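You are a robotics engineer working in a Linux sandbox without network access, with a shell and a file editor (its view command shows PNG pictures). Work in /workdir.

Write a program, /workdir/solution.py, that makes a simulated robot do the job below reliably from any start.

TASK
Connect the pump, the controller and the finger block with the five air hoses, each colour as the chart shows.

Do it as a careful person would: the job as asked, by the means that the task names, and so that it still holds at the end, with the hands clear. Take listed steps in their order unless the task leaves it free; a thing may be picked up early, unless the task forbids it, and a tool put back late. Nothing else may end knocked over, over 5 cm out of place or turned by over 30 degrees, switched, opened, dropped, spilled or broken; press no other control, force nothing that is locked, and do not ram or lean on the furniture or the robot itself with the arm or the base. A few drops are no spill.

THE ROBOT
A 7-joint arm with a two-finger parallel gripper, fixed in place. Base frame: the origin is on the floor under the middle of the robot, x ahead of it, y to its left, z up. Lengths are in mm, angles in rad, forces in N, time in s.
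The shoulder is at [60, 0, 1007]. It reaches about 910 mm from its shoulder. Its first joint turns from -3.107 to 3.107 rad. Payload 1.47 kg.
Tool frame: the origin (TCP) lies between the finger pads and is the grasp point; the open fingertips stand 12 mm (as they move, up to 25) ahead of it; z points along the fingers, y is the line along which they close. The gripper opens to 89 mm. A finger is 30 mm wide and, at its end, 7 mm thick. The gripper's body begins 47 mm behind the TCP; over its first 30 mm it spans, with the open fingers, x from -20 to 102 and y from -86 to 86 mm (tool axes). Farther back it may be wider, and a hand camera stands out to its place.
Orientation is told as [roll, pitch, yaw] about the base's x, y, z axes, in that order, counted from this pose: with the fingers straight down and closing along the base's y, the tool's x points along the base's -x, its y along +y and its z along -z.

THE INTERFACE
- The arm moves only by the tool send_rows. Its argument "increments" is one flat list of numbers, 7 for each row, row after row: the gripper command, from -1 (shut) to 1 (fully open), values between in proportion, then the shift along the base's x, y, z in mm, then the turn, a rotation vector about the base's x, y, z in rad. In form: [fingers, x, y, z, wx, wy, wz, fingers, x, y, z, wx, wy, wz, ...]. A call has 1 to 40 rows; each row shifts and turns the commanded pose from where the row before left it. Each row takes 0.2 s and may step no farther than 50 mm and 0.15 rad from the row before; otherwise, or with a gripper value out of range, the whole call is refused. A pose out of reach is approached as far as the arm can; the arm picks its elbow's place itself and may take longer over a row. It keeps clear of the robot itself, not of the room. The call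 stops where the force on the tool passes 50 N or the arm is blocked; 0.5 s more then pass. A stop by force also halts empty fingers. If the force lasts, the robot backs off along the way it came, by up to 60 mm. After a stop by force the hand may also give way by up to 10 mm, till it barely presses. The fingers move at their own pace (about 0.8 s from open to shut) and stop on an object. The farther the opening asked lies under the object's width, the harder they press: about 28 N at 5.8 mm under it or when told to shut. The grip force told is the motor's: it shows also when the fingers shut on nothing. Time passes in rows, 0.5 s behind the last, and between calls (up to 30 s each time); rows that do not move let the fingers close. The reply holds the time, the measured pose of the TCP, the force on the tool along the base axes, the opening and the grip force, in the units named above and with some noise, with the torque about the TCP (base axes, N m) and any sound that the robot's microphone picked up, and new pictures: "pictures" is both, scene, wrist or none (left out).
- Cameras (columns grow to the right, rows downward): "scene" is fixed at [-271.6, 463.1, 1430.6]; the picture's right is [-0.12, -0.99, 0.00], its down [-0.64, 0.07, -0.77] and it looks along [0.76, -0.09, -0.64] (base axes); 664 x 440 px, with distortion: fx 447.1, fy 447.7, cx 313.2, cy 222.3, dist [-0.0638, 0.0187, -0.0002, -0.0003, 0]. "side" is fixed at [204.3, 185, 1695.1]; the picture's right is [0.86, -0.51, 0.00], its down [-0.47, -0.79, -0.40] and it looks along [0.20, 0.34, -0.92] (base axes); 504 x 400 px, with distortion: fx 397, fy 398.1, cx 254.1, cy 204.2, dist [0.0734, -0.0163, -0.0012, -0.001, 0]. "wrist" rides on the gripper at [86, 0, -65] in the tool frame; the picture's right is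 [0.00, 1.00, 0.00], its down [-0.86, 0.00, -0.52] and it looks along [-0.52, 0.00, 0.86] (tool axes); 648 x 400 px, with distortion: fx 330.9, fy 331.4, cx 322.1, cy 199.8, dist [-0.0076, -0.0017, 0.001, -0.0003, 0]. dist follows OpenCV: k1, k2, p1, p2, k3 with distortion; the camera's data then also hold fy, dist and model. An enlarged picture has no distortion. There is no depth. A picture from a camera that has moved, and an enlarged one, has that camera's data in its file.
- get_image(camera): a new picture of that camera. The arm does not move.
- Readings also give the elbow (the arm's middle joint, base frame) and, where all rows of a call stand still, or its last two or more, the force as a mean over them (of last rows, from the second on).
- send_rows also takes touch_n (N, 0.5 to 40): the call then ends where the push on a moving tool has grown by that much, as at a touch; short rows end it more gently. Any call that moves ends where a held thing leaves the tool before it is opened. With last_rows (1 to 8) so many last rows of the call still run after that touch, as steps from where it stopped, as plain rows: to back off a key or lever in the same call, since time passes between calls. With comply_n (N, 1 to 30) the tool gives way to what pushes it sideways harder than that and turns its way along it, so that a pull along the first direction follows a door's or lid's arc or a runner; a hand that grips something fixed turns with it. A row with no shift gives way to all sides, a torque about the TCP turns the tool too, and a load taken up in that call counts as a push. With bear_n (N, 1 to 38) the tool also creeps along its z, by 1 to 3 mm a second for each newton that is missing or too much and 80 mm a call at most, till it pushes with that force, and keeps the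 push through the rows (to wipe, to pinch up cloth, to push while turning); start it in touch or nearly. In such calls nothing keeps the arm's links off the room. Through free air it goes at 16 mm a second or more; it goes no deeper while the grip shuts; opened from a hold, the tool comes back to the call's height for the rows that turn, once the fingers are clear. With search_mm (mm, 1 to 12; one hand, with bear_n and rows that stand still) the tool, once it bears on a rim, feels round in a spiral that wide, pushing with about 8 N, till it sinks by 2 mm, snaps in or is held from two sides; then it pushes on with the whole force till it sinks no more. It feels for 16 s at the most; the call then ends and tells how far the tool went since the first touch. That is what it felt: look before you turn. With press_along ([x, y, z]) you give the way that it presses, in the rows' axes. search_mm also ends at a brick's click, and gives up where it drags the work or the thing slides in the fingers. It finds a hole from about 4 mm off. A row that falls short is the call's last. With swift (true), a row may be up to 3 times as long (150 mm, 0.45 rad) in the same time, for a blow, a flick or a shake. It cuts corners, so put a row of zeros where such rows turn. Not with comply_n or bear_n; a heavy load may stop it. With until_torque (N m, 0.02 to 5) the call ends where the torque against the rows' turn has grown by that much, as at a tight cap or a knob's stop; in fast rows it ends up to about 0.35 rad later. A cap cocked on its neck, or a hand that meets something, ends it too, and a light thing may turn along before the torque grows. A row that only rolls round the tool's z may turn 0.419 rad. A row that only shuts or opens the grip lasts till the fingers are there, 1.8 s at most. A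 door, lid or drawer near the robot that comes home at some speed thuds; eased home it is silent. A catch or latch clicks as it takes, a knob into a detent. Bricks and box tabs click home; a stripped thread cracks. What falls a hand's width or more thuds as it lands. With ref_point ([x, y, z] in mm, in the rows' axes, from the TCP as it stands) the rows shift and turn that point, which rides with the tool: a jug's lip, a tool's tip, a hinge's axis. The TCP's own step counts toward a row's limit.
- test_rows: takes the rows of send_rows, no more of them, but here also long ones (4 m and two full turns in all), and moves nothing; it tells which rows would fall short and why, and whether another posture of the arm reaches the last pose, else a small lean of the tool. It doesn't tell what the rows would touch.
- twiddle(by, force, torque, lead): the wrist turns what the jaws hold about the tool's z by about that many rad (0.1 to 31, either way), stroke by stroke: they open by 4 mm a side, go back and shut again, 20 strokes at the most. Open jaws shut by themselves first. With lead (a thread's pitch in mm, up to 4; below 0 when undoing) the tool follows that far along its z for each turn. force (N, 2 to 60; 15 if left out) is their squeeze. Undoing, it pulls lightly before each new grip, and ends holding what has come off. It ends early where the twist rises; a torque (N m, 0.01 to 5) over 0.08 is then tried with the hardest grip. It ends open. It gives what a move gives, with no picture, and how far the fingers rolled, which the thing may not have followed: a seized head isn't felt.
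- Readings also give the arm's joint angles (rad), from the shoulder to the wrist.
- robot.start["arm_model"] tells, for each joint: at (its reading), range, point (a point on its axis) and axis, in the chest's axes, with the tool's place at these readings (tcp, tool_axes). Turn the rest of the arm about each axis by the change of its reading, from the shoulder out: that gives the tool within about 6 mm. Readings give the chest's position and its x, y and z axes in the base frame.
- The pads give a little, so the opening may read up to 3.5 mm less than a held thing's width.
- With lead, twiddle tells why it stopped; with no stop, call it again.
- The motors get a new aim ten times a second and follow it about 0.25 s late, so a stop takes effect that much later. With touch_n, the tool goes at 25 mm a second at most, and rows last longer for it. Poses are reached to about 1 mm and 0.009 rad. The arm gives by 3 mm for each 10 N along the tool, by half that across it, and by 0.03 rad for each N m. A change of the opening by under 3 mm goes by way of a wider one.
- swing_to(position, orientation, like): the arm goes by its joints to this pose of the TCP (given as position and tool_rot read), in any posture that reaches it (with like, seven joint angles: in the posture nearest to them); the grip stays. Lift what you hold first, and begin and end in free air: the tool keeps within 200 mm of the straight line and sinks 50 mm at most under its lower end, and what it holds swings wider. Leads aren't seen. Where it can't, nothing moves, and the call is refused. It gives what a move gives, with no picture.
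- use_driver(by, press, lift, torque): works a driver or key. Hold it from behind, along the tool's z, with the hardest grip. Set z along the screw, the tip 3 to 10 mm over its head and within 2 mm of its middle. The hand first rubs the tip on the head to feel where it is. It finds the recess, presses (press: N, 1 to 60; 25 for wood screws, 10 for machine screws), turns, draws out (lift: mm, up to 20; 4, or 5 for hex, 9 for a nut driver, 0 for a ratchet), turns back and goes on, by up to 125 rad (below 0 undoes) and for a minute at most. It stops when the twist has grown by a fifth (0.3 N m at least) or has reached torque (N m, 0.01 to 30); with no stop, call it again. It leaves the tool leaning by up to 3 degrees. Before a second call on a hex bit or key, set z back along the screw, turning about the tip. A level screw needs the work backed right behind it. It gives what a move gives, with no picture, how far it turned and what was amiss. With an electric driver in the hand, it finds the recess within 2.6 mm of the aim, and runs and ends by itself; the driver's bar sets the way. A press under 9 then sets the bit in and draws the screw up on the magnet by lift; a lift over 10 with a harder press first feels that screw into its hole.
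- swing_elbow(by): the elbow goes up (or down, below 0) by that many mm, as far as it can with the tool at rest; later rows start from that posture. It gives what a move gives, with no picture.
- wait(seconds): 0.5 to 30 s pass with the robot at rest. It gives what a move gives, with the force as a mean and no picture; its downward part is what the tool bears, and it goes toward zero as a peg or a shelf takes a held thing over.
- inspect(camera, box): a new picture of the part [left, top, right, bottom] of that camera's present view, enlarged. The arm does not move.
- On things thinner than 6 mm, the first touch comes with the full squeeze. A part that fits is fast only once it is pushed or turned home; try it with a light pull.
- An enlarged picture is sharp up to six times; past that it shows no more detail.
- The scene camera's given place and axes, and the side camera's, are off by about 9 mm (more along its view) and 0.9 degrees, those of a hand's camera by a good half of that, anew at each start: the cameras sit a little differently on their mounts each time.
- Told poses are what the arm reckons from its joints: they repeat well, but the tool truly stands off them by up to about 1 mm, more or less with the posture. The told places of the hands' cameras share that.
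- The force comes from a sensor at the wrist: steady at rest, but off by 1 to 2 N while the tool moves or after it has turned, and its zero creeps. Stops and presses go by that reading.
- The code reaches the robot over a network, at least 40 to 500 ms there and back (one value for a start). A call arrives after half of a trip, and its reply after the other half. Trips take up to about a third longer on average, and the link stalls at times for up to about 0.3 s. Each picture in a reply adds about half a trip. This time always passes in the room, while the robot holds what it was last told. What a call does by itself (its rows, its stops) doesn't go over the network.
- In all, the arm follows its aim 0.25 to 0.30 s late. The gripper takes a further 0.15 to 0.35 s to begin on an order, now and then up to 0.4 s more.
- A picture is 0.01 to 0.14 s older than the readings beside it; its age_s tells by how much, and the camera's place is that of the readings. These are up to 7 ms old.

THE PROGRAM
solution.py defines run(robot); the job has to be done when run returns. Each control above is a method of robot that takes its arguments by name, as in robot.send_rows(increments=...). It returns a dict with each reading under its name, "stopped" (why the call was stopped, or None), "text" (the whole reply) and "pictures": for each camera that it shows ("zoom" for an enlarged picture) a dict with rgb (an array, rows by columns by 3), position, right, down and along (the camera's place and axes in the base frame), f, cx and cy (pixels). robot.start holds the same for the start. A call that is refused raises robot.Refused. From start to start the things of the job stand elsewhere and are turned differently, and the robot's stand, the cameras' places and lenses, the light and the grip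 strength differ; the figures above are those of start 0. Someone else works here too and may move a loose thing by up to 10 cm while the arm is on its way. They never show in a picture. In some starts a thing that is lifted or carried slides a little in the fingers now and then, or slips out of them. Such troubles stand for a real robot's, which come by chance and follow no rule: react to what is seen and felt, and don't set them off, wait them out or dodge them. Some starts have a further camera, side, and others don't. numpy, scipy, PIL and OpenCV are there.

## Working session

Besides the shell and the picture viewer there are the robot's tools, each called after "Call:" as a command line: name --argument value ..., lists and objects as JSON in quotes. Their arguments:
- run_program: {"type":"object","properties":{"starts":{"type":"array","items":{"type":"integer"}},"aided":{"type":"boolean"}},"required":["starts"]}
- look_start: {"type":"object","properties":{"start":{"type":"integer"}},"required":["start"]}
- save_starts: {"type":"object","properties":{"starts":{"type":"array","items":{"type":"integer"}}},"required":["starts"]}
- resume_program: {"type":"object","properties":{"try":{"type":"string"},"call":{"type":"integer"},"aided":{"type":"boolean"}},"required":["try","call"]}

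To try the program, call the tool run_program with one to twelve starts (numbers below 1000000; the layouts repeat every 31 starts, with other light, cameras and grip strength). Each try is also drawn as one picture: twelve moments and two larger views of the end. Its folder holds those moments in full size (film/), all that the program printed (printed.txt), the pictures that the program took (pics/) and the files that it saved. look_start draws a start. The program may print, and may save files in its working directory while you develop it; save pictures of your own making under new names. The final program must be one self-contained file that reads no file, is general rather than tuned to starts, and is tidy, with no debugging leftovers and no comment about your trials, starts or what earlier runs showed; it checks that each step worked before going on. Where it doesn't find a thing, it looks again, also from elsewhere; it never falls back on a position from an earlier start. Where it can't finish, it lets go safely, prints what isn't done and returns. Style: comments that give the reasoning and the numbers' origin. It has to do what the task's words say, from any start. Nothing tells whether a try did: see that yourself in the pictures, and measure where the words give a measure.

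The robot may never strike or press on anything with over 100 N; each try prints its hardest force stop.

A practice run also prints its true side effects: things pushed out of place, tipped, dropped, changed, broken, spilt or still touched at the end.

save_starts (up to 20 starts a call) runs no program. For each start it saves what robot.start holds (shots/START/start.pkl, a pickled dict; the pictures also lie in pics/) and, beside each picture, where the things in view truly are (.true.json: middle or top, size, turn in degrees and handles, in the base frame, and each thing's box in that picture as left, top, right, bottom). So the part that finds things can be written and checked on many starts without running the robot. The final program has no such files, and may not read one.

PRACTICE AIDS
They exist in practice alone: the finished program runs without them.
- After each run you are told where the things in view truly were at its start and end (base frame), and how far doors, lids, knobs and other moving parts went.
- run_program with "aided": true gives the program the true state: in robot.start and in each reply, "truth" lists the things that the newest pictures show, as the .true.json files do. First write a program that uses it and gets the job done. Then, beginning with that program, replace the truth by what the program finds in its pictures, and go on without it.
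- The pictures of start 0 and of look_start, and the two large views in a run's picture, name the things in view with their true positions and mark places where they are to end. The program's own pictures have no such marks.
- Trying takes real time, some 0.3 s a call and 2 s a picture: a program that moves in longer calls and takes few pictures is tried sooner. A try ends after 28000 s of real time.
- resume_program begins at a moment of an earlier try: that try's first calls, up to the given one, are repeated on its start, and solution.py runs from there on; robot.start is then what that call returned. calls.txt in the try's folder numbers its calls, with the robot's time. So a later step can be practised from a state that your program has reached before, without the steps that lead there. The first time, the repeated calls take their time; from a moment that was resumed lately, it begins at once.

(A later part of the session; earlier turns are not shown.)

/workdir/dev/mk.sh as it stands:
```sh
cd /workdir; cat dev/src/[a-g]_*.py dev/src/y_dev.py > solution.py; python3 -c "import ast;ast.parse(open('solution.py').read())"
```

```bash
cd /workdir; cat dev/src/e_grasp.py; cat dev/lg3.sh dev/lg2.sh dev/mos.py
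```

```text
# ---------------------------------------------------------------- room for the fingers

REGION = (-240.0, 620.0, -300.0, 0.0)    # u and f, from and to: where plugs can lie
CELL = 1.5
LEVELS = np.array([2.5, 6, 10, 14, 19, 25, 32, 39, 46])    # heights at which hoses are looked for
FINGER_REACH = 23.6    # fingertips ahead of the TCP when nearly shut, by touching the bench
# The hand leans back, or its body would meet the soft fingers that stand on the finger block.
LEAN, LEAST_LEAN, MOST_LEAN = -0.21, -0.15, -0.42
GRIP_AT = -12.0        # TCP along the plug: the pads then stop 4 mm short of the box
HOSE_LENGTH = 660      # at the most
DRAG_LIFT = 16.0       # a hose is drawn this high, so that the fingertips pass over lying plugs


@functools.lru_cache(maxsize=None)
def hand_points(opening):
    """Points on the undersides of the gripper, in the tool frame: fingertips, the gap between them, the rest."""
    def block(xs, ys, zs):
        return [(x, side * y, z) for x in xs for y in ys for z in zs for side in (-1, 1)]

    inner = opening / 2
    tips = block(np.linspace(-15, 15, 11), inner + np.linspace(0, 7, 4), [FINGER_REACH])
    gap = block(np.linspace(-12, 15, 10), np.arange(1, inner, 2), [FINGER_REACH])
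    rest = block([-15, 15], [inner, inner + 7], np.linspace(15, -16, 5))
    rest += block(np.linspace(-8, 8, 5), [inner + 10, inner + 13], [15, 0, -16])
    for z in np.linspace(-20, -47, 8):    # the linkage flares out
        rest += block(np.linspace(-18, 18, 5), [0, np.interp(-z, [18, 47], [inner + 13, 58])], [z])
    rest += block(np.linspace(-20, 102, 14), [0, 12, 25, 40], [-47])
    rest += block([-20, 0, 20], [66], [-70]) + block([-58], [0, 30], [-83, -118])
    return np.array(tips), np.array(gap), np.array(rest)


def map_values(values, points):
    """Values of a map over the bench (its last two axes) at these points."""
    column = np.clip(np.rint((points[..., 0] - REGION[0]) / CELL).astype(int), 0, values.shape[-1] - 1)
    row = np.clip(np.rint((points[..., 1] - REGION[2]) / CELL).astype(int), 0, values.shape[-2] - 1)
    return values[..., row, column]


class Scene:
    """The loose plugs, and where hoses run, from several pictures."""

    def __init__(self, sights, chart, seated):
        self.sights = sights
        self.seated = [Plug.seated(chart[port], port) for port in seated]
        self.loose = []
        for colour in (0, 2, 3, WHITE, YELLOW):    # the harder ones last, when more is explained
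            count = 2 - sum(plug.colour == colour for plug in self.seated)
            self.loose += find_plugs(sights, colour, count, self.seated + self.loose, REGION)

        # A hose can only be where all pictures show its colour, but for those in which something hides the place.
        u, f = np.meshgrid(np.arange(*REGION[:2], CELL), np.arange(REGION[2], 90, CELL))
        self.cells = np.dstack([u, f, np.zeros_like(u)])
        self.hoses = np.zeros((len(COLOURS), len(LEVELS), *u.shape), np.float32)
        images = []
        for sight in sights:
            counts = sight.unexplained(self.seated + self.loose)[..., None]
            hose = cv2.dilate(sight.colours.max(2), np.ones((2, 2)))[..., None]
            images.append(np.dstack([sight.colours, 1 - hose]) * counts)
        front = f[:, 0] < -2
        for level, height in enumerate(LEVELS):
            seen = np.array([sight.view.sample(image, self.cells[front] + height * UP)
                             for sight, image in zip(sights, images)])
            shown = np.sort(seen[..., :-1], axis=0)[-2 if level else -1]    # one picture tells no height
            self.hoses[:, level, front] = np.moveaxis(np.minimum(shown, 1 - seen[..., -1:].max(0)), -1, 0)

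    def trace_hose(self, plug, length=150):
        """Points 6 mm apart along the hose that leaves a plug, as far as it can be followed."""
        shown = gaussian_filter(self.hoses[plug.colour], (0, 0.8, 0.8))
        paths, gains = plug.along([[COLLAR[0]]]), np.ones((1, 1))
        headings, scores = np.array([plug.heading - np.pi / 2]), np.zeros(1)
        levels = np.abs(LEVELS - plug.middle[2]).argmin(keepdims=True)
        turns, climbs = (grid.ravel() for grid in np.meshgrid(np.linspace(-0.4, 0.4, 9), [-1, 0, 1]))
        for _ in range(length // 6):    # a beam search, which bridges the gaps where other hoses cross
            headings = np.add.outer(headings, turns).ravel()
            levels = np.clip(np.add.outer(levels, climbs).ravel(), 0, len(LEVELS) - 1)
            paths, gains = np.repeat(paths, len(turns), axis=0), np.repeat(gains, len(turns), axis=0)
            ends = np.c_[paths[:, -1, :2] + 6 * np.c_[np.cos(headings), np.sin(headings)], LEVELS[levels]]
            new = (np.linalg.norm((paths[:, :-2] - ends[:, None]) * [1, 1, 0.3], axis=2) > 6).all(1)
            gain = map_values(shown, ends)[levels, np.arange(len(ends))] * new
            scores = np.add.outer(scores, -2 * turns ** 2 - 0.15 * np.abs(climbs)).ravel() + gain - 0.03 * levels
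            order = np.argsort(-scores)
            _, firsts = np.unique(np.c_[ends[:, :2] // CELL, levels][order], axis=0, return_index=True)
            kept = order[np.sort(firsts)[:150]]
            paths, gains = np.concatenate([paths, ends[:, None]], axis=1)[kept], np.c_[gains, gain][kept]
            headings, levels, scores = headings[kept], levels[kept], scores[kept]
        return paths[0, :np.cumsum(gains[0] - 0.3).argmax() + 1]

    def lying_over(self, plug):
        """The colours of the hoses that lie over a plug's half of its own: they hide it where they cross."""
        path = self.trace_hose(plug, HOSE_LENGTH // 2)
        shown = map_values(self.hoses.max(1), np.linspace(path[:-1], path[1:], 4).reshape(-1, 3)) > 0.6
        return set(np.flatnonzero((shown & ~shown[plug.colour]).sum(1) > 2))

    def lost_ends(self):
        """For each plug that does not show: a stand-in at the place to which its hose can be followed."""
        ends = []
        for plug in self.seated + self.loose:
            if sum(other.colour == plug.colour for other in self.seated + self.loose) == 1:
                path = self.trace_hose(plug, HOSE_LENGTH)
                path = path[:np.argmax(np.r_[path[:, 0], np.inf] > BENCH_END + 20)]
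                if len(path) > 12:
                    way = unit((path[-1] - path[-5]) * [1, 1, 0])
                    ends.append(Plug(plug.colour, path[-1] - COLLAR[0] * way, np.arctan2(-way[0], way[1])))
        return ends


class Room:
    """Heights of what stands in the hand's way, but for one plug and for a stretch of its hose."""

    def __init__(self, scene, but=None, but_hose=None):
        u, f = scene.cells[..., 0], scene.cells[..., 1]
        self.solid = []
        for margin in (1.0, 3.5):
            top = np.where((f > -margin) & (u > -50) & (u < PORT_U[-1] + 50), BOX_H + margin, -99.0)
            top[(f > 25 - margin) & (np.abs(u - PORT_U[8]) < 65)] = 190    # the soft fingers
            for plug in scene.seated + scene.loose:
                if plug is not but:
                    near = (np.abs(u - plug.middle[0]) < 30) & (np.abs(f - plug.middle[1]) < 30)
                    covered = plug.distance(scene.cells[near] + plug.middle[2] * UP) < margin
                    top[near] = np.maximum(top[near], np.where(covered, plug.middle[2] + BARREL[2], -99.0))
            self.solid.append(top)
        filled = scene.hoses > 0.6
        if but_hose is not None:
            colour, path = but_hose
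            own = cv2.polylines(np.zeros(u.shape, np.uint8), [((path[:, :2] - REGION[::2]) / CELL).round().astype(np.int32)],
                                False, 1, round(11 / CELL))
            filled[colour, :, own > 0] = False
        self.hose_top = (filled.any(0) * (LEVELS + HOSE_RADIUS)[:, None, None]).max(0)

    def cost(self, place, axes, opening):
        """How awkward it is to come down to a pose: 0 if all is clear, about 1 with a hose in the way."""
        tips, gap, rest = (place + points @ axes.T for points in hand_points(opening))
        points = np.r_[tips, gap, rest]
        if (map_values(self.solid[0], points) > points[:, 2]).any():
            return np.inf
        between = map_values(self.hose_top, gap) - gap[:, 2].min()
        return (0.1 * np.sqrt((map_values(self.solid[1], points) > points[:, 2]).sum())
                + 3.0 * np.mean(map_values(self.hose_top, tips) > tips[:, 2])
                + 1.0 * np.mean(map_values(self.hose_top, rest) > rest[:, 2])
                + 1.5 * np.mean(between > 0) + 4.0 * np.mean(between > 12))


class Grasp:
    """A pose of the tool in the bench frame, for gripping a thing whose middle is at target."""

    def __init__(self, target, frame, lean, along, side, opening):
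        self.target, self.opening, self.cost = target, opening, 0.0
        self.axes = frame @ tool_axes(0, lean, 0)
        place, up = target + frame @ [along, side, 0], frame[:, 2]
        bite = (target - place - self.axes @ [15, 0, FINGER_REACH]) @ up
        lowest = (place + hand_points(opening)[0] @ self.axes.T)[:, 2].min()
        # The fingertips go 7 mm under the thing's middle, or to 1 mm over the bench.
        lift = max(bite - 7, (1 - lowest) / up[2])
        self.place, self.bite, self.tip_height = place + lift * up, bite - lift, lowest + lift * up[2]

    def shunned(self, failed):
        """The cost of being like a grasp that failed, and a little for being near one."""
        distances = np.array([np.linalg.norm(self.place - other.place) for other in failed])
        return np.sum(0.4 * np.exp(-distances / 5) + 0.25 * np.exp(-(distances / 25) ** 2))


def barrel_grasps(scene, plug, failed=()):
    """For each twist of the hand against a plug the grasp on its barrel that keeps best clear; the best first."""
    room, found = Room(scene, plug), []
    pitch = plug.rise - np.clip(plug.rise, -0.1, 0.04)    # so much tilt the hand's lean can make up for at the port
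    for twist in (0, -0.12, 0.12, -0.3, 0.3, -0.5, 0.5):
        choices = []
        for opening, side, roll in itertools.product((26, 22, 18, 34, 38), (0, -2, 2, -4, 4), (0, -0.15, 0.15)):
            # The closing fingers turn the plug into line, if they get down on both sides of it.
            slack = opening / 2 - abs(side) - BARREL[2] - 15 * abs(np.sin(twist))
            if 2 <= slack < 10:
                grasp = Grasp(plug.middle, plug_axes(plug.heading + twist, pitch, roll), LEAN, GRIP_AT, side, opening)
                grasp.cost = (room.cost(grasp.place, grasp.axes, opening) + grasp.shunned(failed)
                              + 0.5 * abs(twist) + abs(roll) + 0.02 * abs(side) + 0.15 / slack + 0.003 * opening
                              + 0.15 * max(4 - grasp.bite, 0))
                choices += [grasp] * bool(grasp.bite > 2.5 and grasp.cost < np.inf)
        found += sorted(choices, key=lambda grasp: grasp.cost)[:1]
    return sorted(found, key=lambda grasp: grasp.cost)


def hose_grasps(scene, plug, path, failed=()):
    """Grasps on the hose behind a plug, the best first."""
    room, found = Room(scene, None, (plug.colour, path)), []
    for i in range(3, len(path) - 2):
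        stretch = path[i - 2:i + 3]
        ahead = stretch[0] - stretch[-1]
        frame = plug_axes(np.arctan2(-ahead[0], ahead[1]))
        middle = np.r_[stretch[:, :2].mean(0), stretch[:, 2].min()]
        choices = []
        for opening, side in ((18, 0), (18, -3), (18, 3), (13, 0)):
            grasp = Grasp(middle, frame, -0.06, -1.5, side, opening)
            grasp.cost = (2 * room.cost(grasp.place, grasp.axes, opening) + grasp.shunned(failed)
                          + 0.02 * abs(side) + 0.5 / opening + 0.004 * 6 * i)
            choices.append(grasp)
        if middle[0] < BENCH_END - 15:
            found.append(min(choices, key=lambda grasp: grasp.cost))
    return sorted((grasp for grasp in found if grasp.cost < np.inf), key=lambda grasp: grasp.cost)


# ---------------------------------------------------------------- the order of the work

def covering(plug, port, drifts=(0.0,)):
    """From 0 to 1: how badly a plug in this port would be in the way of gripping a loose plug.

    The hand needs 24 mm beside a seated plug, and is at ease with 38. The loose one may yet drift.
    """
    lane = np.add.outer(plug.along([-15, 10])[:, 0], drifts)
    return float(np.clip((38 - max(lane.min() - PORT_U[port], PORT_U[port] - lane.max())) / 16, 0, 1)) ** 2


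def crowds(other, plug):
    """Whether another plug lies where a finger has to go."""
    return other is not plug and other.distance(plug.along(np.linspace(-19, 8, 7))).min() < 17


def falling(plug, partner):
    """From 0 to 1: the risk that a plug slides off the bench while its hose's other end goes to a port.

    The hose is stiff enough to push it along its own axis, by up to 80 % of the other end's way forward.
    """
    pushed = 0.8 * max(-partner.middle[1], 0) * max(plug.axis[0], 0)
    return float(np.clip((plug.middle[0] + pushed - BENCH_END + 55) / 40, 0, 1))


def wedging(plug, partner):
    """From 0 to 1: the risk that a slanting plug gets too near the boxes while its hose's other end goes to a port.

    It follows about half of that end's way forward. The hand is 66 mm wide to either side, and twists by 0.4 rad.
    """
    left = max(-plug.middle[1] + 0.55 * (partner.middle[1] + NOZZLE[0]), NOZZLE[1] * plug.axis[1])
    return float(np.clip((12 + 66 * np.sin(np.clip(abs(plug.heading) - 0.4, 0, np.pi / 2)) - left) / 25, 0, 1))


def plan_order(scene, chart, seated, first_cost):
    """The plug and port to do next, such that seated plugs come to cover the fewest loose ones.

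    A search over all orders, and over both ways round for each hose.
    """
    loose, ports = scene.loose, [port for port in range(10) if port not in seated]
    over = [scene.lying_over(plug) for plug in loose]
    crowding = [[crowds(other, plug) for other in loose] for plug in loose]
    risks = [[2 * falling(other, plug) + 1.5 * wedging(other, plug) for other in loose] for plug in loose]
    partners = [[j for j, other in enumerate(loose) if other.colour == plug.colour and j != i] for i, plug in enumerate(loose)]

    @functools.lru_cache(maxsize=None)
    def cover(i, port, partner_port, far_port, waited):
        # Each step may nudge a loose plug a little. When its hose's other end is lifted, the loop
        # springs open by about 15 mm, and the plug follows a carry towards its own side a little.
        drifts, distance = [-2.0 * waited, 2.0 * waited], -loose[i].middle[1]
        if partner_port is not None:
            other = loose[partners[i][0]].middle
            outward = np.sign(loose[i].middle[0] - other[0])
            drifts.append(outward * (15 + 0.15 * max(outward * (PORT_U[partner_port] - other[0]), 0)))
            distance += 0.4 * other[1]
        elif port in seated and (far_port is None or far_port in seated) and distance > 70:    # this plug's hose is there to be seen
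            return min(first_cost[i], 1.0) / 1.5
        # Far from the boxes only the seated plug's hose may come to lie in the way. With its far
        # end in a port too, it lies in a V whose tip is 220 mm from the boxes.
        bend = 0 if far_port is None else np.interp(distance, [50, 220], [0, 0.5]) * (PORT_U[far_port] - PORT_U[port])
        return covering(loose[i], port, np.array(drifts) - bend) * np.interp(distance, [55, 140], [1, 0.5 if bend else 0.35])

    @functools.lru_cache(maxsize=None)
    def rest(left, filled):
        best = (np.inf if left else 0.0, None, None)
        # An end that waits for its turn wanders along the boxes, so finish a hose soon.
        waiting = 0.06 * sum(not any(j in left for j in partners[i]) for i in left)
        taken = {*filled, *seated}
        far = {port: next((other for other in taken - {port} if chart[other] == chart[port]), None) for port in taken}
        for i in left:
            plug = loose[i]
            own = next((port for port in filled if chart[port] == plug.colour), None)
            if filled:
                trouble = (max(0.1, *(1.5 * cover(i, port, own, far[port], min(len(filled), 4)) for port in taken))
                           + 0.7 * any(crowding[i][j] for j in left))
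            else:
                trouble = first_cost[i]
            trouble += waiting + sum(risks[i][j] for j in partners[i] if j in left)
            first_end = any(j in left for j in partners[i])
            free = [port for port in ports if chart[port] == plug.colour and port not in filled]
            for port in free:
                # A long carry swings the hose about, and with it the loose hoses that lie on it.
                way = abs(PORT_U[port] - plug.middle[0]) / 200
                cost = trouble + (0.3 if first_end else 0.05) * way ** 2
                cost += 0.3 * (0.3 + way) * any(loose[j].colour in over[i] for j in left)
                # Ends that change sides twist the loop, which then hooks other hoses.
                if first_end and (plug.middle[0] < loose[partners[i][0]].middle[0]) != (port == free[0]):
                    cost += 0.4
                cost += rest(left - {i}, filled | {port})[0]
                best = min(best, (cost, i, port), key=lambda choice: choice[0])
        return best

    _, i, port = rest(frozenset(range(len(loose))), frozenset())
    return loose[i], port


def lying_cost(scene, room, plug, moved, chart, coming):
    """How bad a place it is for a plug to be moved to. coming are the ports that are about to be filled."""
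    grasp = Grasp(moved.middle, moved.axes, LEAN, GRIP_AT, 0, 26)
    others = [other for other in scene.loose if other is not plug]
    if not (-130 < moved.middle[0] < BENCH_END - 20 and moved.middle[1] > -240):
        return np.inf
    return (min(room.cost(grasp.place, grasp.axes, 26), 3.0)
            + 1.5 * any(crowds(moved, other) or crowds(other, moved) for other in others)
            + 3.0 * max((covering(moved, port) for port in coming), default=0)
            + 0.4 * max(covering(moved, port) for port in range(10) if chart[port] != plug.colour)
            + sum(falling(moved, other) for other in others if other.colour == plug.colour)
            + sum((plug.middle[0] < other.middle[0]) != (moved.middle[0] < other.middle[0])    # a twisted loop
                  for other in others if other.colour == plug.colour)
            + 0.3 * moved.heading ** 2)


def parking_place(scene, plug, chart, coming, heading=0.0, near=None):
    """Where best to lay a plug that is gripped by its barrel: near where it lay, or near another place."""
    room = Room(scene, plug, (plug.colour, scene.trace_hose(plug)))
    near = plug.middle if near is None else near
    places = [Plug(plug.colour, [u, f, BARREL[2]], heading) for u in np.arange(-100, BENCH_END - 25, 5)
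              for f in np.clip(near[1] + np.array([0, -25, -50, 25]), -170, -45) if abs(u - near[0]) < 200]
    return min(places, key=lambda moved: lying_cost(scene, room, plug, moved, chart, coming)
               + 0.003 * np.linalg.norm(moved.middle - near))


def along_boxes(plug):
    return abs(plug.heading) > 0.5 and plug.along(NOZZLE[1])[1] > -12


def after_drag(plug, pivot, grip, shift):
    """Where a plug comes to rest when its hose is gripped, moved by shift, and let go.

    The hose is springy. It straightens from its loop through the place where it was let go, and takes
    back a third of a move along itself, or the first 40 mm if it was pressing the plug against a box.
    """
    strand, length = unit((grip + shift - pivot) * [1, 1, 0]), np.linalg.norm(plug.middle - grip)
    back = np.linalg.norm(grip - pivot) - np.linalg.norm(grip + shift - pivot)
    length += max(back / 3, min(back, 40) if plug.along(NOZZLE[1])[1] > -6 else -np.inf)
    room = np.clip(-(grip + shift)[1] / (length + NOZZLE[1]), 0, 1)
    if along_boxes(plug) and strand[1] > room:    # it cannot swing past the boxes, and slides along them
        strand = np.array([np.sign(plug.axis[0]) * np.sqrt(1 - room ** 2), room, 0])
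    middle = grip + shift + length * strand
    middle[1:] = min(middle[1], -NOZZLE[1] - 1), BARREL[2]
    return Plug(plug.colour, middle, np.arctan2(-strand[0], strand[1]))


def best_drag(scene, plug, chart, coming, failed, tried):
    """The cost, the grasp on its hose and the shift of the hand that best draw a plug clear, or None.

    After shifts that were tried and have not been enough, the next is longer and by choice goes another way.
    """
    shortest = min(30 + 35 * len(tried), 100)
    path = scene.trace_hose(plug, 220)
    pivot = plug.middle + 270 * unit(path[-1] - plug.middle)    # the loop, half the hose's length away
    room = Room(scene, plug, (plug.colour, path))
    partners = [other for other in scene.seated + scene.loose
                if other.colour == plug.colour and np.linalg.norm(other.middle - plug.middle) > 1]
    best = (np.inf, None, None)
    for grasp in hose_grasps(scene, plug, path[:26], failed)[:5]:
        back = np.arctan2(*(grasp.target - plug.middle)[1::-1])
        across = heading_vector(back + np.pi / 2)
        inward = sum(np.sign(across @ (other.middle - plug.middle)) for other in partners)
        for turn, distance in itertools.product(np.radians(np.arange(-100, 101, 20)), (30, 40, 50, 65, 80, 100, 125, 150)):
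            shift = distance * heading_vector(back + turn)
            hand = grasp.place + shift
            # A move that closes the loop tends to spring back.
            cost = (grasp.cost + 0.003 * distance + 0.5 * max(inward * np.sin(turn), 0)
                    + sum(min(old @ old / distance ** 2, 1) * 0.7 * max(unit(old) @ unit(shift), 0) ** 8 for old in tried))
            if distance < shortest or cost > best[0] or hand[1] < REGION[2] or hand[0] > BENCH_END - 15:
                continue
            cost += np.mean([lying_cost(scene, room, plug, after_drag(plug, pivot, grasp.target, shift + error * across),
                                        chart, coming) for error in np.array([-1, 0, 1]) * (3 + 0.04 * distance)])
            if cost < best[0]:
                cost += 0.5 * max(room.cost(grasp.place + share * shift + DRAG_LIFT * UP, grasp.axes, 6)
                                  for share in np.linspace(0.2, 1, 5))
                cost += 0.5 * min(room.cost(hand + 4 * UP, grasp.axes, 13), 2.0)
                best = min(best, (cost, grasp, shift), key=lambda drag: drag[0])
    return best if best[1] else None
# oddities only
for d in /workdir/runs/$1_*; do s=${d##*start}; echo "--- $s"; sh /workdir/dev/lg2.sh $1 $s | sed -e "s/ | gap .*//" | grep -v -e '-> [A-Z0-9]* OK$' -e '^$' -e '-> [A-Z0-9]* OK | end$' | grep -v "${2:-°}" | cut -c1-200; grep " gap " $d/log.txt | tail -10 | python3 -c "
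import sys,re
g=[float(re.findall(r'\[([^]]*)\]',l)[-1].split()[1]) for l in sys.stdin]
print('gaps',min(g,default=9),max(g,default=9))"; done
# very compact log: only steps and oddities
sh /workdir/dev/lg.sh $1 $2 900 | sed -e 's/ | hov [0-9.]* [0-9.]*//' -e 's/ | held \[[^]]*\] \[[^]]*\] 0.[6-9][0-9] [0-9.]*//g' -e 's/ | touch \[[^ ]* [2-5][^]]*\] \[[^]]*\]//g' -e 's/ | push [0-9.]* \[snap\] [A-Za-z]* | pull [-0-9.]* N, back [-0-9.]*/ OK/' -e 's/ | push [0-9.]* \[\] True//' -e 's/; the commanded pose is now the measured one//' -e 's/down: touched [A-Za-z]* //' -e 's/ | short -*0.[0-9] bite [0-9.]* \[[^]]*\]//' -e 's/out of reach, approached as far as the arm can: //'| awk -v all=$3 '/°/{prev=$0;next} {if ((all || $0 !~ /-> [A-Z0-9]* OK$/) && prev) print prev; prev=""; print}' | cut -c1-260
from sc import *
def mosaic(S,k=1.0,h=3):
    u,f=np.meshgrid(np.arange(-120,600,1/k),np.arange(10,-380,-1/k)); P=np.dstack([u,f,np.full_like(u,h)])
    best=np.full(u.shape,-1e9); im=np.zeros(u.shape+(3,),np.uint8)
    for s in S:
        v=s.view; ok=v.sample(s.unhidden,P)>0.9; w=np.where(ok,-np.abs(u-v.place[0]),-1e9)
        g=v.rgb.astype(np.float32); g=np.clip(g/np.median(g.reshape(-1,3),0)*130,0,255).astype(np.uint8)
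        m=w>best; im[m]=v.sample(g,P)[m]; best=np.maximum(best,w)
    for x in PORT_U: cv2.circle(im,(int((x+120)*k),int(10*k)),3,(255,0,255),-1)
    return im
if __name__=='__main__':
    run=sys.argv[1]; ns=[int(a) for a in sys.argv[2:]] or [int(f[-7:-4]) for f in sorted(glob.glob(f'/workdir/runs/{run}*/scene[0-9]*.pkl'))]
    ims=[]
    for n in ns:
        im=mosaic(sights_of(run,n),0.8); cv2.putText(im,str(n),(3,20),0,.6,(255,0,255),2); ims.append(im)
    mont(ims,3,'/workdir/dev/v/a.png')
```

```bash
cd /workdir; sh dev/mk.sh; echo 1800 > dev/cap.txt
```

```text
(no output)
```

Call:
run_program --starts '[145,130,132,136,146,128]'

```text
start 145: the program ran to its end; ended at 830 s after 376 calls; force stops 0; side effects: none; picture: runs/031_start145/film.png
truly, at the start (base frame, mm): red air hose middle [326.0, -6.0, 745.0]; red hose plug middle [461.0, 55.0, 752.0], turned -75.0 degrees; red hose plug middle [457.0, -29.0, 747.0], turned -81.0 degrees; yellow air hose middle [394.0, 69.0, 743.0]; yellow hose plug middle [527.0, 100.0, 746.0], turned -84.0 degrees; yellow hose plug middle [532.0, 55.0, 746.0], turned -84.0 degrees; blue air hose middle [356.0, -299.0, 743.0]; blue hose plug middle [471.0, -223.0, 746.0], turned -66.0 degrees; blue hose plug middle [490.0, -265.0, 746.0], turned -66.0 degrees; green air hose middle [395.0, -18.0, 746.0]; green hose plug middle [533.0, 7.0, 746.0], turned -86.0 degrees; green hose plug middle [527.0, -62.0, 746.0], turned -101.0 degrees; white air hose middle [415.0, -93.0, 748.0]; white hose plug middle [550.0, -114.0, 746.0], turned -105.0 degrees; white hose plug middle [540.0, -146.0, 747.0], turned -106.0 degrees
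truly, at the end (base frame, mm): red air hose middle [477.0, 76.0, 772.0]; red hose plug middle [563.0, 222.0, 785.0], turned -88.0 degrees; red hose plug middle [563.0, 83.0, 785.0], turned -88.0 degrees; yellow air hose middle [433.0, 114.0, 758.0]; yellow hose plug middle [563.0, 178.0, 784.0], turned -90.0 degrees; yellow hose plug middle [563.0, 41.0, 784.0], turned -90.0 degrees; blue air hose middle [455.0, -116.0, 764.0]; blue hose plug middle [563.0, -224.0, 785.0], turned -91.0 degrees; blue hose plug middle [563.0, -9.0, 785.0], turned -89.0 degrees; green air hose middle [481.0, -108.0, 772.0]; green hose plug middle [563.0, -266.0, 785.0], turned -92.0 degrees; green hose plug middle [563.0, -51.0, 785.0], turned -90.0 degrees; white air hose middle [466.0, -102.0, 766.0]; white hose plug middle [563.0, -93.0, 785.0], turned -89.0 degrees; white hose plug middle [563.0, -183.0, 785.0], turned -90.0 degrees; hose chart middle [813.0, -56.0, 956.0], turned -94.0 degrees
All ten plugs are in their ports.

start 130: the program ran to its end; ended at 601 s after 277 calls; force stops 0; side effects: none; picture: runs/031_start130/film.png
truly, at the start (base frame, mm): red air hose middle [193.0, 362.0, 743.0]; red hose plug middle [297.0, 452.0, 746.0], turned -58.0 degrees; red hose plug middle [321.0, 413.0, 746.0], turned -58.0 degrees; yellow air hose middle [171.0, 479.0, 743.0]; yellow hose plug middle [245.0, 595.0, 746.0], turned -42.0 degrees; yellow hose plug middle [279.0, 564.0, 746.0], turned -42.0 degrees; blue air hose middle [441.0, 97.0, 743.0]; blue hose plug middle [505.0, 219.0, 746.0], turned -37.0 degrees; blue hose plug middle [541.0, 192.0, 746.0], turned -37.0 degrees; green air hose middle [301.0, 338.0, 743.0]; green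 hose plug middle [374.0, 458.0, 746.0], turned -54.0 degrees; green hose plug middle [401.0, 420.0, 746.0], turned -54.0 degrees; white air hose middle [426.0, 206.0, 743.0]; white hose plug middle [480.0, 332.0, 746.0], turned -33.0 degrees; white hose plug middle [519.0, 307.0, 746.0], turned -33.0 degrees
truly, at the end (base frame, mm): red air hose middle [244.0, 440.0, 762.0]; red hose plug middle [277.0, 591.0, 785.0], turned -45.0 degrees; red hose plug middle [375.0, 492.0, 784.0], turned -45.0 degrees; yellow air hose middle [254.0, 429.0, 763.0]; yellow hose plug middle [308.0, 559.0, 785.0], turned -45.0 degrees; yellow hose plug middle [405.0, 463.0, 785.0], turned -45.0 degrees; blue air hose middle [450.0, 250.0, 764.0]; blue hose plug middle [440.0, 427.0, 785.0], turned -44.0 degrees; blue hose plug middle [593.0, 275.0, 785.0], turned -45.0 degrees; green air hose middle [469.0, 248.0, 767.0]; green hose plug middle [622.0, 245.0, 785.0], turned -47.0 degrees; green hose plug middle [470.0, 397.0, 785.0], turned -44.0 degrees; white air hose middle [432.0, 248.0, 760.0]; white hose plug middle [499.0, 368.0, 784.0], turned -45.0 degrees; white hose plug middle [563.0, 304.0, 784.0], turned -45.0 degrees; hose chart middle [629.0, 525.0, 956.0], turned -52.0 degrees
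All ten plugs are in their ports.

start 132: the program ran to its end; ended at 620 s after 259 calls; force stops 0; side effects: none; picture: runs/031_start132/film.png
truly, at the start (base frame, mm): red air hose middle [260.0, 277.0, 746.0]; red hose plug middle [298.0, 404.0, 748.0], turned 169.0 degrees; red hose plug middle [334.0, 389.0, 746.0], turned 142.0 degrees; yellow air hose middle [151.0, 421.0, 743.0]; yellow hose plug middle [244.0, 523.0, 746.0], turned -52.0 degrees; yellow hose plug middle [272.0, 486.0, 746.0], turned -52.0 degrees; blue air hose middle [543.0, 88.0, 743.0]; blue hose plug middle [604.0, 212.0, 746.0], turned -36.0 degrees; blue hose plug middle [641.0, 185.0, 746.0], turned -36.0 degrees; green air hose middle [351.0, 259.0, 744.0]; green hose plug middle [444.0, 373.0, 746.0], turned -46.0 degrees; green hose plug middle [462.0, 322.0, 746.0], turned -42.0 degrees; white air hose middle [342.0, 190.0, 743.0]; white hose plug middle [402.0, 315.0, 746.0], turned -37.0 degrees; white hose plug middle [442.0, 284.0, 746.0], turned -37.0 degrees; finger core middle [10.0, 583.0, 767.0], turned -45.0 degrees
truly, at the end (base frame, mm): red air hose middle [276.0, 421.0, 769.0]; red hose plug middle [312.0, 555.0, 785.0], turned 135.0 degrees; red hose plug middle [410.0, 457.0, 785.0], turned 135.0 degrees; yellow air hose middle [300.0, 382.0, 763.0]; yellow hose plug middle [343.0, 524.0, 785.0], turned -45.0 degrees; yellow hose plug middle [440.0, 427.0, 784.0], turned -45.0 degrees; blue air hose middle [494.0, 212.0, 766.0]; blue hose plug middle [476.0, 391.0, 785.0], turned -43.0 degrees; blue hose plug middle [628.0, 239.0, 785.0], turned -45.0 degrees; green air hose middle [482.0, 215.0, 772.0]; green hose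 plug middle [505.0, 362.0, 785.0], turned -44.0 degrees; green hose plug middle [657.0, 210.0, 785.0], turned -47.0 degrees; white air hose middle [493.0, 205.0, 768.0]; white hose plug middle [534.0, 333.0, 785.0], turned -46.0 degrees; white hose plug middle [598.0, 269.0, 785.0], turned -45.0 degrees; vent riser middle [91.0, 656.0, 775.0], turned -45.0 degrees
All ten plugs are in their ports.

start 136: the program ran to its end; ended at 875 s after 375 calls; force stops 0; side effects: none; picture: runs/031_start136/film.png
truly, at the start (base frame, mm): red air hose middle [235.0, 383.0, 743.0]; red hose plug middle [332.0, 479.0, 746.0], turned -55.0 degrees; red hose plug middle [358.0, 442.0, 746.0], turned -55.0 degrees; yellow air hose middle [120.0, 455.0, 743.0]; yellow hose plug middle [245.0, 513.0, 746.0], turned -75.0 degrees; yellow hose plug middle [257.0, 468.0, 746.0], turned -75.0 degrees; blue air hose middle [408.0, 174.0, 744.0]; blue hose plug middle [540.0, 210.0, 746.0], turned -85.0 degrees; blue hose plug middle [544.0, 179.0, 747.0], turned -79.0 degrees; green air hose middle [308.0, 304.0, 743.0]; green hose plug middle [383.0, 419.0, 746.0], turned -43.0 degrees; green hose plug middle [417.0, 387.0, 746.0], turned -43.0 degrees; white air hose middle [393.0, 162.0, 747.0]; white hose plug middle [381.0, 301.0, 746.0], turned 1.0 degrees; white hose plug middle [439.0, 290.0, 747.0], turned -7.0 degrees
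truly, at the end (base frame, mm): red air hose middle [243.0, 440.0, 764.0]; red hose plug middle [277.0, 590.0, 784.0], turned -45.0 degrees; red hose plug middle [375.0, 493.0, 785.0], turned -47.0 degrees; yellow air hose middle [255.0, 428.0, 763.0]; yellow hose plug middle [308.0, 560.0, 785.0], turned -45.0 degrees; yellow hose plug middle [404.0, 463.0, 785.0], turned -46.0 degrees; blue air hose middle [443.0, 259.0, 771.0]; blue hose plug middle [440.0, 427.0, 785.0], turned -44.0 degrees; blue hose plug middle [593.0, 275.0, 785.0], turned -46.0 degrees; green air hose middle [454.0, 236.0, 767.0]; green hose plug middle [470.0, 397.0, 785.0], turned -44.0 degrees; green hose plug middle [622.0, 245.0, 785.0], turned -46.0 degrees; white air hose middle [433.0, 265.0, 769.0]; white hose plug middle [499.0, 368.0, 785.0], turned -45.0 degrees; white hose plug middle [562.0, 304.0, 785.0], turned -47.0 degrees; vent riser middle [55.0, 692.0, 775.0], turned -45.0 degrees
All ten plugs are in their ports.

start 146: the program ran to its end; ended at 851 s after 370 calls; force stops 0; side effects: none; picture: runs/031_start146/film.png
truly, at the start (base frame, mm): red air hose middle [347.0, 134.0, 743.0]; red hose plug middle [479.0, 96.0, 746.0], turned -115.0 degrees; red hose plug middle [460.0, 55.0, 746.0], turned -115.0 degrees; yellow air hose middle [321.0, 226.0, 743.0]; yellow hose plug middle [458.0, 221.0, 746.0], turned -102.0 degrees; yellow hose plug middle [449.0, 176.0, 746.0], turned -102.0 degrees; blue air hose middle [298.0, -210.0, 743.0]; blue hose plug middle [433.0, -185.0, 746.0], turned -89.0 degrees; blue hose plug middle [433.0, -231.0, 746.0], turned -89.0 degrees; green air hose middle [418.0, 13.0, 750.0]; green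 hose plug middle [541.0, 71.0, 746.0], turned -111.0 degrees; green hose plug middle [525.0, 27.0, 746.0], turned -111.0 degrees; white air hose middle [385.0, -68.0, 743.0]; white hose plug middle [521.0, -87.0, 746.0], turned -107.0 degrees; white hose plug middle [507.0, -131.0, 746.0], turned -107.0 degrees; vent riser middle [478.0, 450.0, 775.0], turned -90.0 degrees
truly, at the end (base frame, mm): red air hose middle [432.0, 153.0, 763.0]; red hose plug middle [563.0, 222.0, 785.0], turned -90.0 degrees; red hose plug middle [563.0, 83.0, 785.0], turned -90.0 degrees; yellow air hose middle [442.0, 112.0, 765.0]; yellow hose plug middle [563.0, 41.0, 785.0], turned -90.0 degrees; yellow hose plug middle [563.0, 178.0, 785.0], turned -90.0 degrees; blue air hose middle [443.0, -138.0, 764.0]; blue hose plug middle [563.0, -9.0, 785.0], turned -89.0 degrees; blue hose plug middle [563.0, -225.0, 784.0], turned -90.0 degrees; green air hose middle [461.0, -159.0, 764.0]; green hose plug middle [563.0, -51.0, 785.0], turned -90.0 degrees; green hose plug middle [563.0, -266.0, 785.0], turned -91.0 degrees; white air hose middle [430.0, -133.0, 763.0]; white hose plug middle [563.0, -93.0, 785.0], turned -91.0 degrees; white hose plug middle [563.0, -183.0, 784.0], turned -90.0 degrees; vent riser middle [478.0, 450.0, 775.0], turned -90.0 degrees
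All ten plugs are in their ports.

start 128: the program ran to its end; ended at 1164 s after 444 calls; force stops 0; side effects: none; picture: runs/031_start128/film.png
truly, at the start (base frame, mm): red air hose middle [185.0, 349.0, 744.0]; red hose plug middle [304.0, 411.0, 746.0], turned -71.0 degrees; red hose plug middle [317.0, 391.0, 746.0], turned -66.0 degrees; yellow air hose middle [142.0, 394.0, 744.0]; yellow hose plug middle [233.0, 498.0, 746.0], turned -51.0 degrees; yellow hose plug middle [258.0, 464.0, 746.0], turned -48.0 degrees; blue air hose middle [484.0, 150.0, 743.0]; blue hose plug middle [576.0, 238.0, 749.0], turned -62.0 degrees; blue hose plug middle [569.0, 257.0, 746.0], turned -31.0 degrees; green air hose middle [290.0, 328.0, 743.0]; green hose plug middle [400.0, 409.0, 746.0], turned -63.0 degrees; green hose plug middle [421.0, 368.0, 746.0], turned -63.0 degrees; white air hose middle [465.0, 195.0, 746.0]; white hose plug middle [460.0, 333.0, 746.0], turned -3.0 degrees; white hose plug middle [485.0, 328.0, 746.0], turned 0.0 degrees
truly, at the end (base frame, mm): red air hose middle [238.0, 458.0, 764.0]; red hose plug middle [375.0, 492.0, 785.0], turned -45.0 degrees; red hose plug middle [277.0, 590.0, 785.0], turned -44.0 degrees; yellow air hose middle [267.0, 415.0, 763.0]; yellow hose plug middle [308.0, 559.0, 785.0], turned -45.0 degrees; yellow hose plug middle [404.0, 463.0, 784.0], turned -45.0 degrees; blue air hose middle [437.0, 256.0, 766.0]; blue hose plug middle [440.0, 427.0, 785.0], turned -44.0 degrees; blue hose plug middle [593.0, 275.0, 785.0], turned -45.0 degrees; green air hose middle [451.0, 241.0, 766.0]; green hose plug middle [470.0, 398.0, 785.0], turned -45.0 degrees; green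 hose plug middle [622.0, 245.0, 785.0], turned -46.0 degrees; white air hose middle [444.0, 244.0, 766.0]; white hose plug middle [499.0, 368.0, 784.0], turned 135.0 degrees; white hose plug middle [563.0, 304.0, 784.0], turned 135.0 degrees; vent riser middle [55.0, 692.0, 775.0], turned -45.0 degrees
All ten plugs are in their ports.
```

```bash
cd /workdir; sh dev/lg3.sh 031
```

```text
--- 128
[14 36] == drag red by [-22. -21. 0.] at [129. -156. 2.] cost 0.24 | width 4.4
[30 81] == drag blue by [-15. -37. 0.] at [440. -121. 2.] cost 0.96 | width 4.4
[46 126] == drag white by [5. -30. 0.] at [330. -101. 6.] cost 0.38 | width 4.4
[63 176] == park blue 419 -> [370. -105. 6.] 0.0
[78 226] == green 260 -> C | held [0.17 0.41 -1.37] [-0. 0.049 -0. ] 0.59 0.71 OK
[96 281] == park white 297 -> [205. -104. 6.] 0.0 | short 3.8 bite 4.0 [0.9 1.1 3.8]
[106 316] == drag white by [-72. -36. 0.] at [371. -203. 2.] cost 1.53 | short 6.0 bite 1.5 [-0.9 0.3 6. ]
[138 412] == drag white by [60. 24. 0.] at [336. -130. 10.] cost 0.43 | short 3.2 bite 7.0 [-0.3 -0.3 3.2] | width 4.4
[154 456] == park white 300 -> [310. -76. 6.] 0.0
[232 668] == park yellow 132 -> [100. -70. 6.] -0.0 | width 10.8
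[304 852] == drag yellow by [34. -22. 0.] at [41. -166. 2.] cost 1.30 | width 4.4
[321 897] == drag red by [-27. -13. 0.] at [73. -129. 2.] cost 0.49 | width 4.0
[337 937] == yellow 144 -> V | STOP stopped in row 8: the held thing left the tool
[371 1019] == red 181 -> P | width 0.0
[383 1052] == red 183 -> P | STOP stopped in row 7: the held thing left the tool
[402 1098] == replug P 7.0 | short 1.6 bite 7.0 [0.5 1. 1.6] OK
gaps -0.78 0.08
--- 130
[92 222] == park red 157 -> [145. -106. 6.] -0.0
[127 308] == yellow -24 -> VAC | STOP stopped in row 8: the held thing left the tool
[200 473] == white 325 -> 3 | STOP stopped in row 9: the held thing left the tool
gaps -0.61 0.12
--- 132
[14 34] == white 282 -> A-0.02 OK
[53 142] == park blue 449 -> [370. -48. 6.] 0.0
[184 472] == park yellow -28 -> [-40. -75. 6.] 0.0
gaps -0.7 0.02
--- 136
[14 30] == white 327 -> A | touch [-0.2 0.3 0.2] [-0.1 0. 0.9] OK
[38 90] == white 260 -> 3 | TEXT row 9 (row 9: joint 1, 7 at its end (1 is at the shoulder); short by 5.0 mm and 0.035 rad) | TEXT out of reach, approached as far as the arm can: row 3 (row 3: joint 1
[76 188] == park blue 458 -> [370. -91. 6.] -0.0
[91 230] == blue 459 -> B | STOP stopped in row 9: the held thing left the tool
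[105 271] == drag blue by [-50. 4. 0.] at [389. -148. 10.] cost 0.67 | width 4.4
[142 366] == green 209 -> 2 | STOP stopped in row 9: the held thing left the tool
[177 457] == drag blue by [-38. -93. 0.] at [378. -173. 10.] cost 2.07 | width 7.7
[228 578] == park yellow 73 -> [80. -113. 6.] -0.0
[244 621] == yellow 32 -> VAC | STOP stopped in row 7: the held thing left the tool
[277 697] == drag red by [-76. -26. 0.] at [98. -149. 2.] cost 0.62 | width 4.1
gaps -0.76 0.22
--- 145
[36 89] == red 164 -> AIR | short 1.0 bite 7.0 [-0.2 0.5 1. ] OK
[95 234] == park green 283 -> [270. -45. 6.] -0.0
[173 430] == green 262 -> 2 | touch [0.3 0.9 -0.8] [-1. 1. -1.2] OK
[200 482] == park green 236 -> [350. -45. 6.] -0.0 | ports MISSING 1
[218 523] == drag green by [83. -94. 0.] at [322. -100. 25.] cost 2.99 | width 5.0 | ports MISSING 1
[235 569] == blue 504 -> 1 OK | ports MISSING 1 | ports MISSING 1
[265 640] == drag green by [84. -124. 0.] at [358. -82. 10.] cost 3.60 | short 4.3 bite 7.0 [0.5 2.2 4.3] | width 4.0
[282 683] == green 403 -> C | width 11.6 | held [2.87 0.27 -7.41] [-0. -0.19 0.017] 0.42 0.93 | slid -0.12064648659169239 6.726627622768476
[340 784] == press A 0.6130651135617688
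gaps -0.74 0.08
--- 146
[76 184] == drag white by [-7. -39. 0.] at [297. -94. 6.] cost 0.43 | width 4.3
[116 278] == drag white by [11. -39. 0.] at [346. -124. 2.] cost 0.75 | width 4.0
[133 317] == drag white by [-72. -70. 0.] at [353. -133. 2.] cost 1.23 | width 4.0
[151 366] == blue 374 -> 1 OK | ports MISSING 1 | ports MISSING 1
[177 429] == drag white by [-149. 19. 0.] at [301. -202. 2.] cost 1.43 | width 4.0 | ports MISSING 1
[196 485] == drag red by [-70. 38. 0.] at [80. -110. 2.] cost 0.55 | width 4.3 | ports MISSING 1
[216 538] == drag white by [110. 60. 0.] at [183. -243. 2.] cost 2.66
[309 751] == drag red by [-43. -26. 0.] at [146. -71. 2.] cost 1.59 | width 4.3
gaps -0.7 0.08
```

View /workdir/runs/031_start145/film.png

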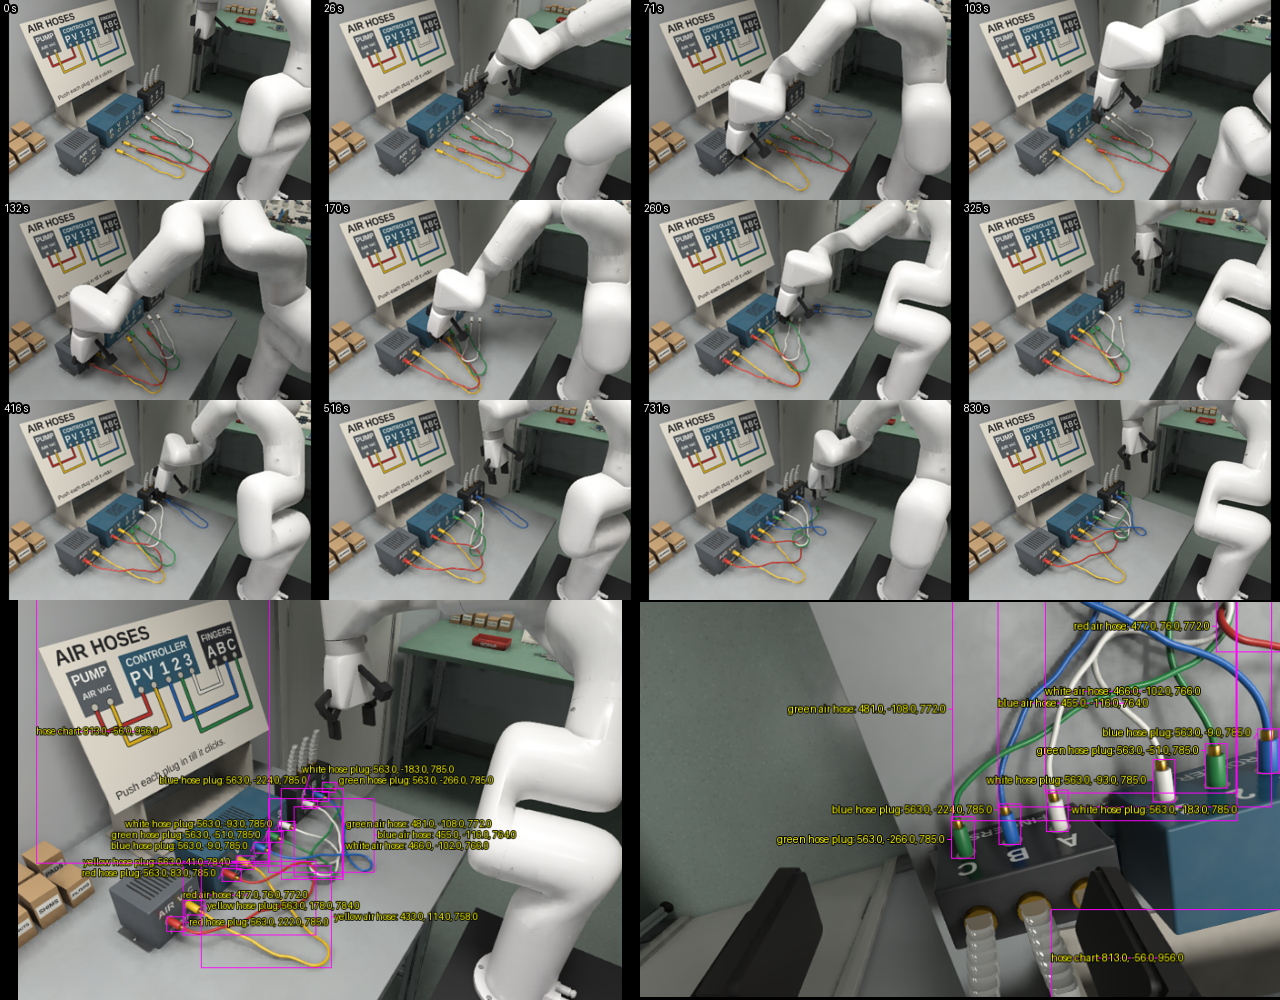

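```bash
cd /workdir; cp -r dev/src dev/src_031; grep -n -E '.{121,}' dev/src/[a-g]_*.py | grep -v -E '^\S+:\s+(log|keep)\(' | cut -c1-200; echo; grep -c -E '^\s+(log|keep)\(' dev/src/[a-g]_*.py; python3 -c "import pycodestyle" ; python3 -c "import pyflakes"; python3 -c "import pylint"; python3 --version
```

```text
dev/src/a_base.py:263:                self.move(np.r_[self.aim[:2], self.free_height], Rotation.from_euler("z", turn).as_matrix() @ self.aim_axes)
dev/src/c_chart.py:47:                outlines = [np.interp(places[i] + np.arange(-4, 5), np.arange(width), brightness[row] / (paper[row] + 1e-3))
dev/src/d_plugs.py:123:    weights = np.stack([2 * own - around - (brass > 0), 2 * brass - (colour != YELLOW) * (0.5 * around + own), -own - brass], -1)
dev/src/d_plugs.py:201:    patterns = [plug_pattern(y * np.cos(a) - x * np.sin(a), x * np.cos(a) + y * np.sin(a), 0.3, colour) for a in headings]
dev/src/e_grasp.py:127:            own = cv2.polylines(np.zeros(u.shape, np.uint8), [((path[:, :2] - REGION[::2]) / CELL).round().astype(np.int32)],
dev/src/e_grasp.py:245:    partners = [[j for j, other in enumerate(loose) if other.colour == plug.colour and j != i] for i, plug in enumerate(loose)]
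dev/src/e_grasp.py:257:        elif port in seated and (far_port is None or far_port in seated) and distance > 70:    # this plug's hose is there to be seen
dev/src/e_grasp.py:262:        return covering(loose[i], port, np.array(drifts) - bend) * np.interp(distance, [55, 140], [1, 0.5 if bend else 0.35])
dev/src/e_grasp.py:361:        for turn, distance in itertools.product(np.radians(np.arange(-100, 101, 20)), (30, 40, 50, 65, 80, 100, 125, 150)):
dev/src/e_grasp.py:366:                    + sum(min(old @ old / distance ** 2, 1) * 0.7 * max(unit(old) @ unit(shift), 0) ** 8 for old in tried))
dev/src/e_grasp.py:369:            cost += np.mean([lying_cost(scene, room, plug, after_drag(plug, pivot, grasp.target, shift + error * across),
dev/src/f_hand.py:46:    sides = [[(s, side * COLLAR[2], 0), (1, 0, 0)] for side in (-1, 1) for s in np.linspace(COLLAR[0] + 1, COLLAR[1], 5)]
dev/src/f_hand.py:59:    ranges = (np.arange(-9, 10, 3), np.arange(-1.5, 2, 0.75), np.arange(-7, 7.1, 0.5), np.arange(-0.39, 0.4, 0.03), (-0.01, 0.01))
dev/src/f_hand.py:60:    rear, axes, match = fit_edges(view, middle + BARREL[0] * axes[:, 0], axes, plug_rims(), ranges, [6, 2, 5, 0.25, 0.03])
dev/src/f_hand.py:76:    mouth, axes, ring_match = fit_edges(view, np.array([PORT_U[port], 0, PORT_H]), plug_axes(0.0), circle(0, 9.0, 110, 36),
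dev/src/f_hand.py:79:    rear, _, match = fit_edges(view, seat, axes, plug_rims(), ((0,), across[9:17], across, (0,), (-0.04, 0, 0.04)), [1, 2, 5, 1, 0.1])
dev/src/g_job.py:19:        self.moves = collections.Counter()    # of each colour: how often its plugs were moved aside since the last click
dev/src/g_job.py:167:        return self.move(place, axes, via=[(np.r_[here[:2], height], here_axes), (clear, here_axes), over, over], step=25, rest=3)
dev/src/g_job.py:295:        """Grip a plug that sits so deep in its port, where it droops the more the less deep it is. Gives it, or None."""
dev/src/g_job.py:307:        """Draw out a plug that sits in its port without having clicked, and put it in anew: pushing it on would jam it."""
dev/src/g_job.py:368:        if sight and sight.view.sample(sight.colours, stretch)[:, colour].mean() > 0.3 and self.grip(grasp, 2 * HOSE_RADIUS):
dev/src/g_job.py:391:        wedged = [plug for plug in stuck if along_boxes(plug) and any(other.colour == plug.colour for other in scene.seated)]
dev/src/g_job.py:395:                                [min(costs[plug], 5) + 0.3 * max(self.moves[plug.colour] - 1, 0) for plug in scene.loose])
dev/src/g_job.py:419:            count = collections.Counter([plug.colour for plug in scene.loose] + [self.chart[port] for port in {*depths, *self.clicked}])
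dev/src/g_job.py:453:        print("Not done: %s. Not connected:" % reason, *(PORT_NAMES[port] for port in range(10) if port not in job.clicked))

dev/src/a_base.py:0
dev/src/b_ports.py:0
dev/src/c_chart.py:0
dev/src/d_plugs.py:0
dev/src/e_grasp.py:0
dev/src/f_hand.py:1
dev/src/g_job.py:23
Python 3.13.15Traceback (most recent call last):
  File "<string>", line 1, in <module>
    import pycodestyle
ModuleNotFoundError: No module named 'pycodestyle'
Traceback (most recent call last):
  File "<string>", line 1, in <module>
    import pyflakes
ModuleNotFoundError: No module named 'pyflakes'
Traceback (most recent call last):
  File "<string>", line 1, in <module>
    import pylint
ModuleNotFoundError: No module named 'pylint'
```

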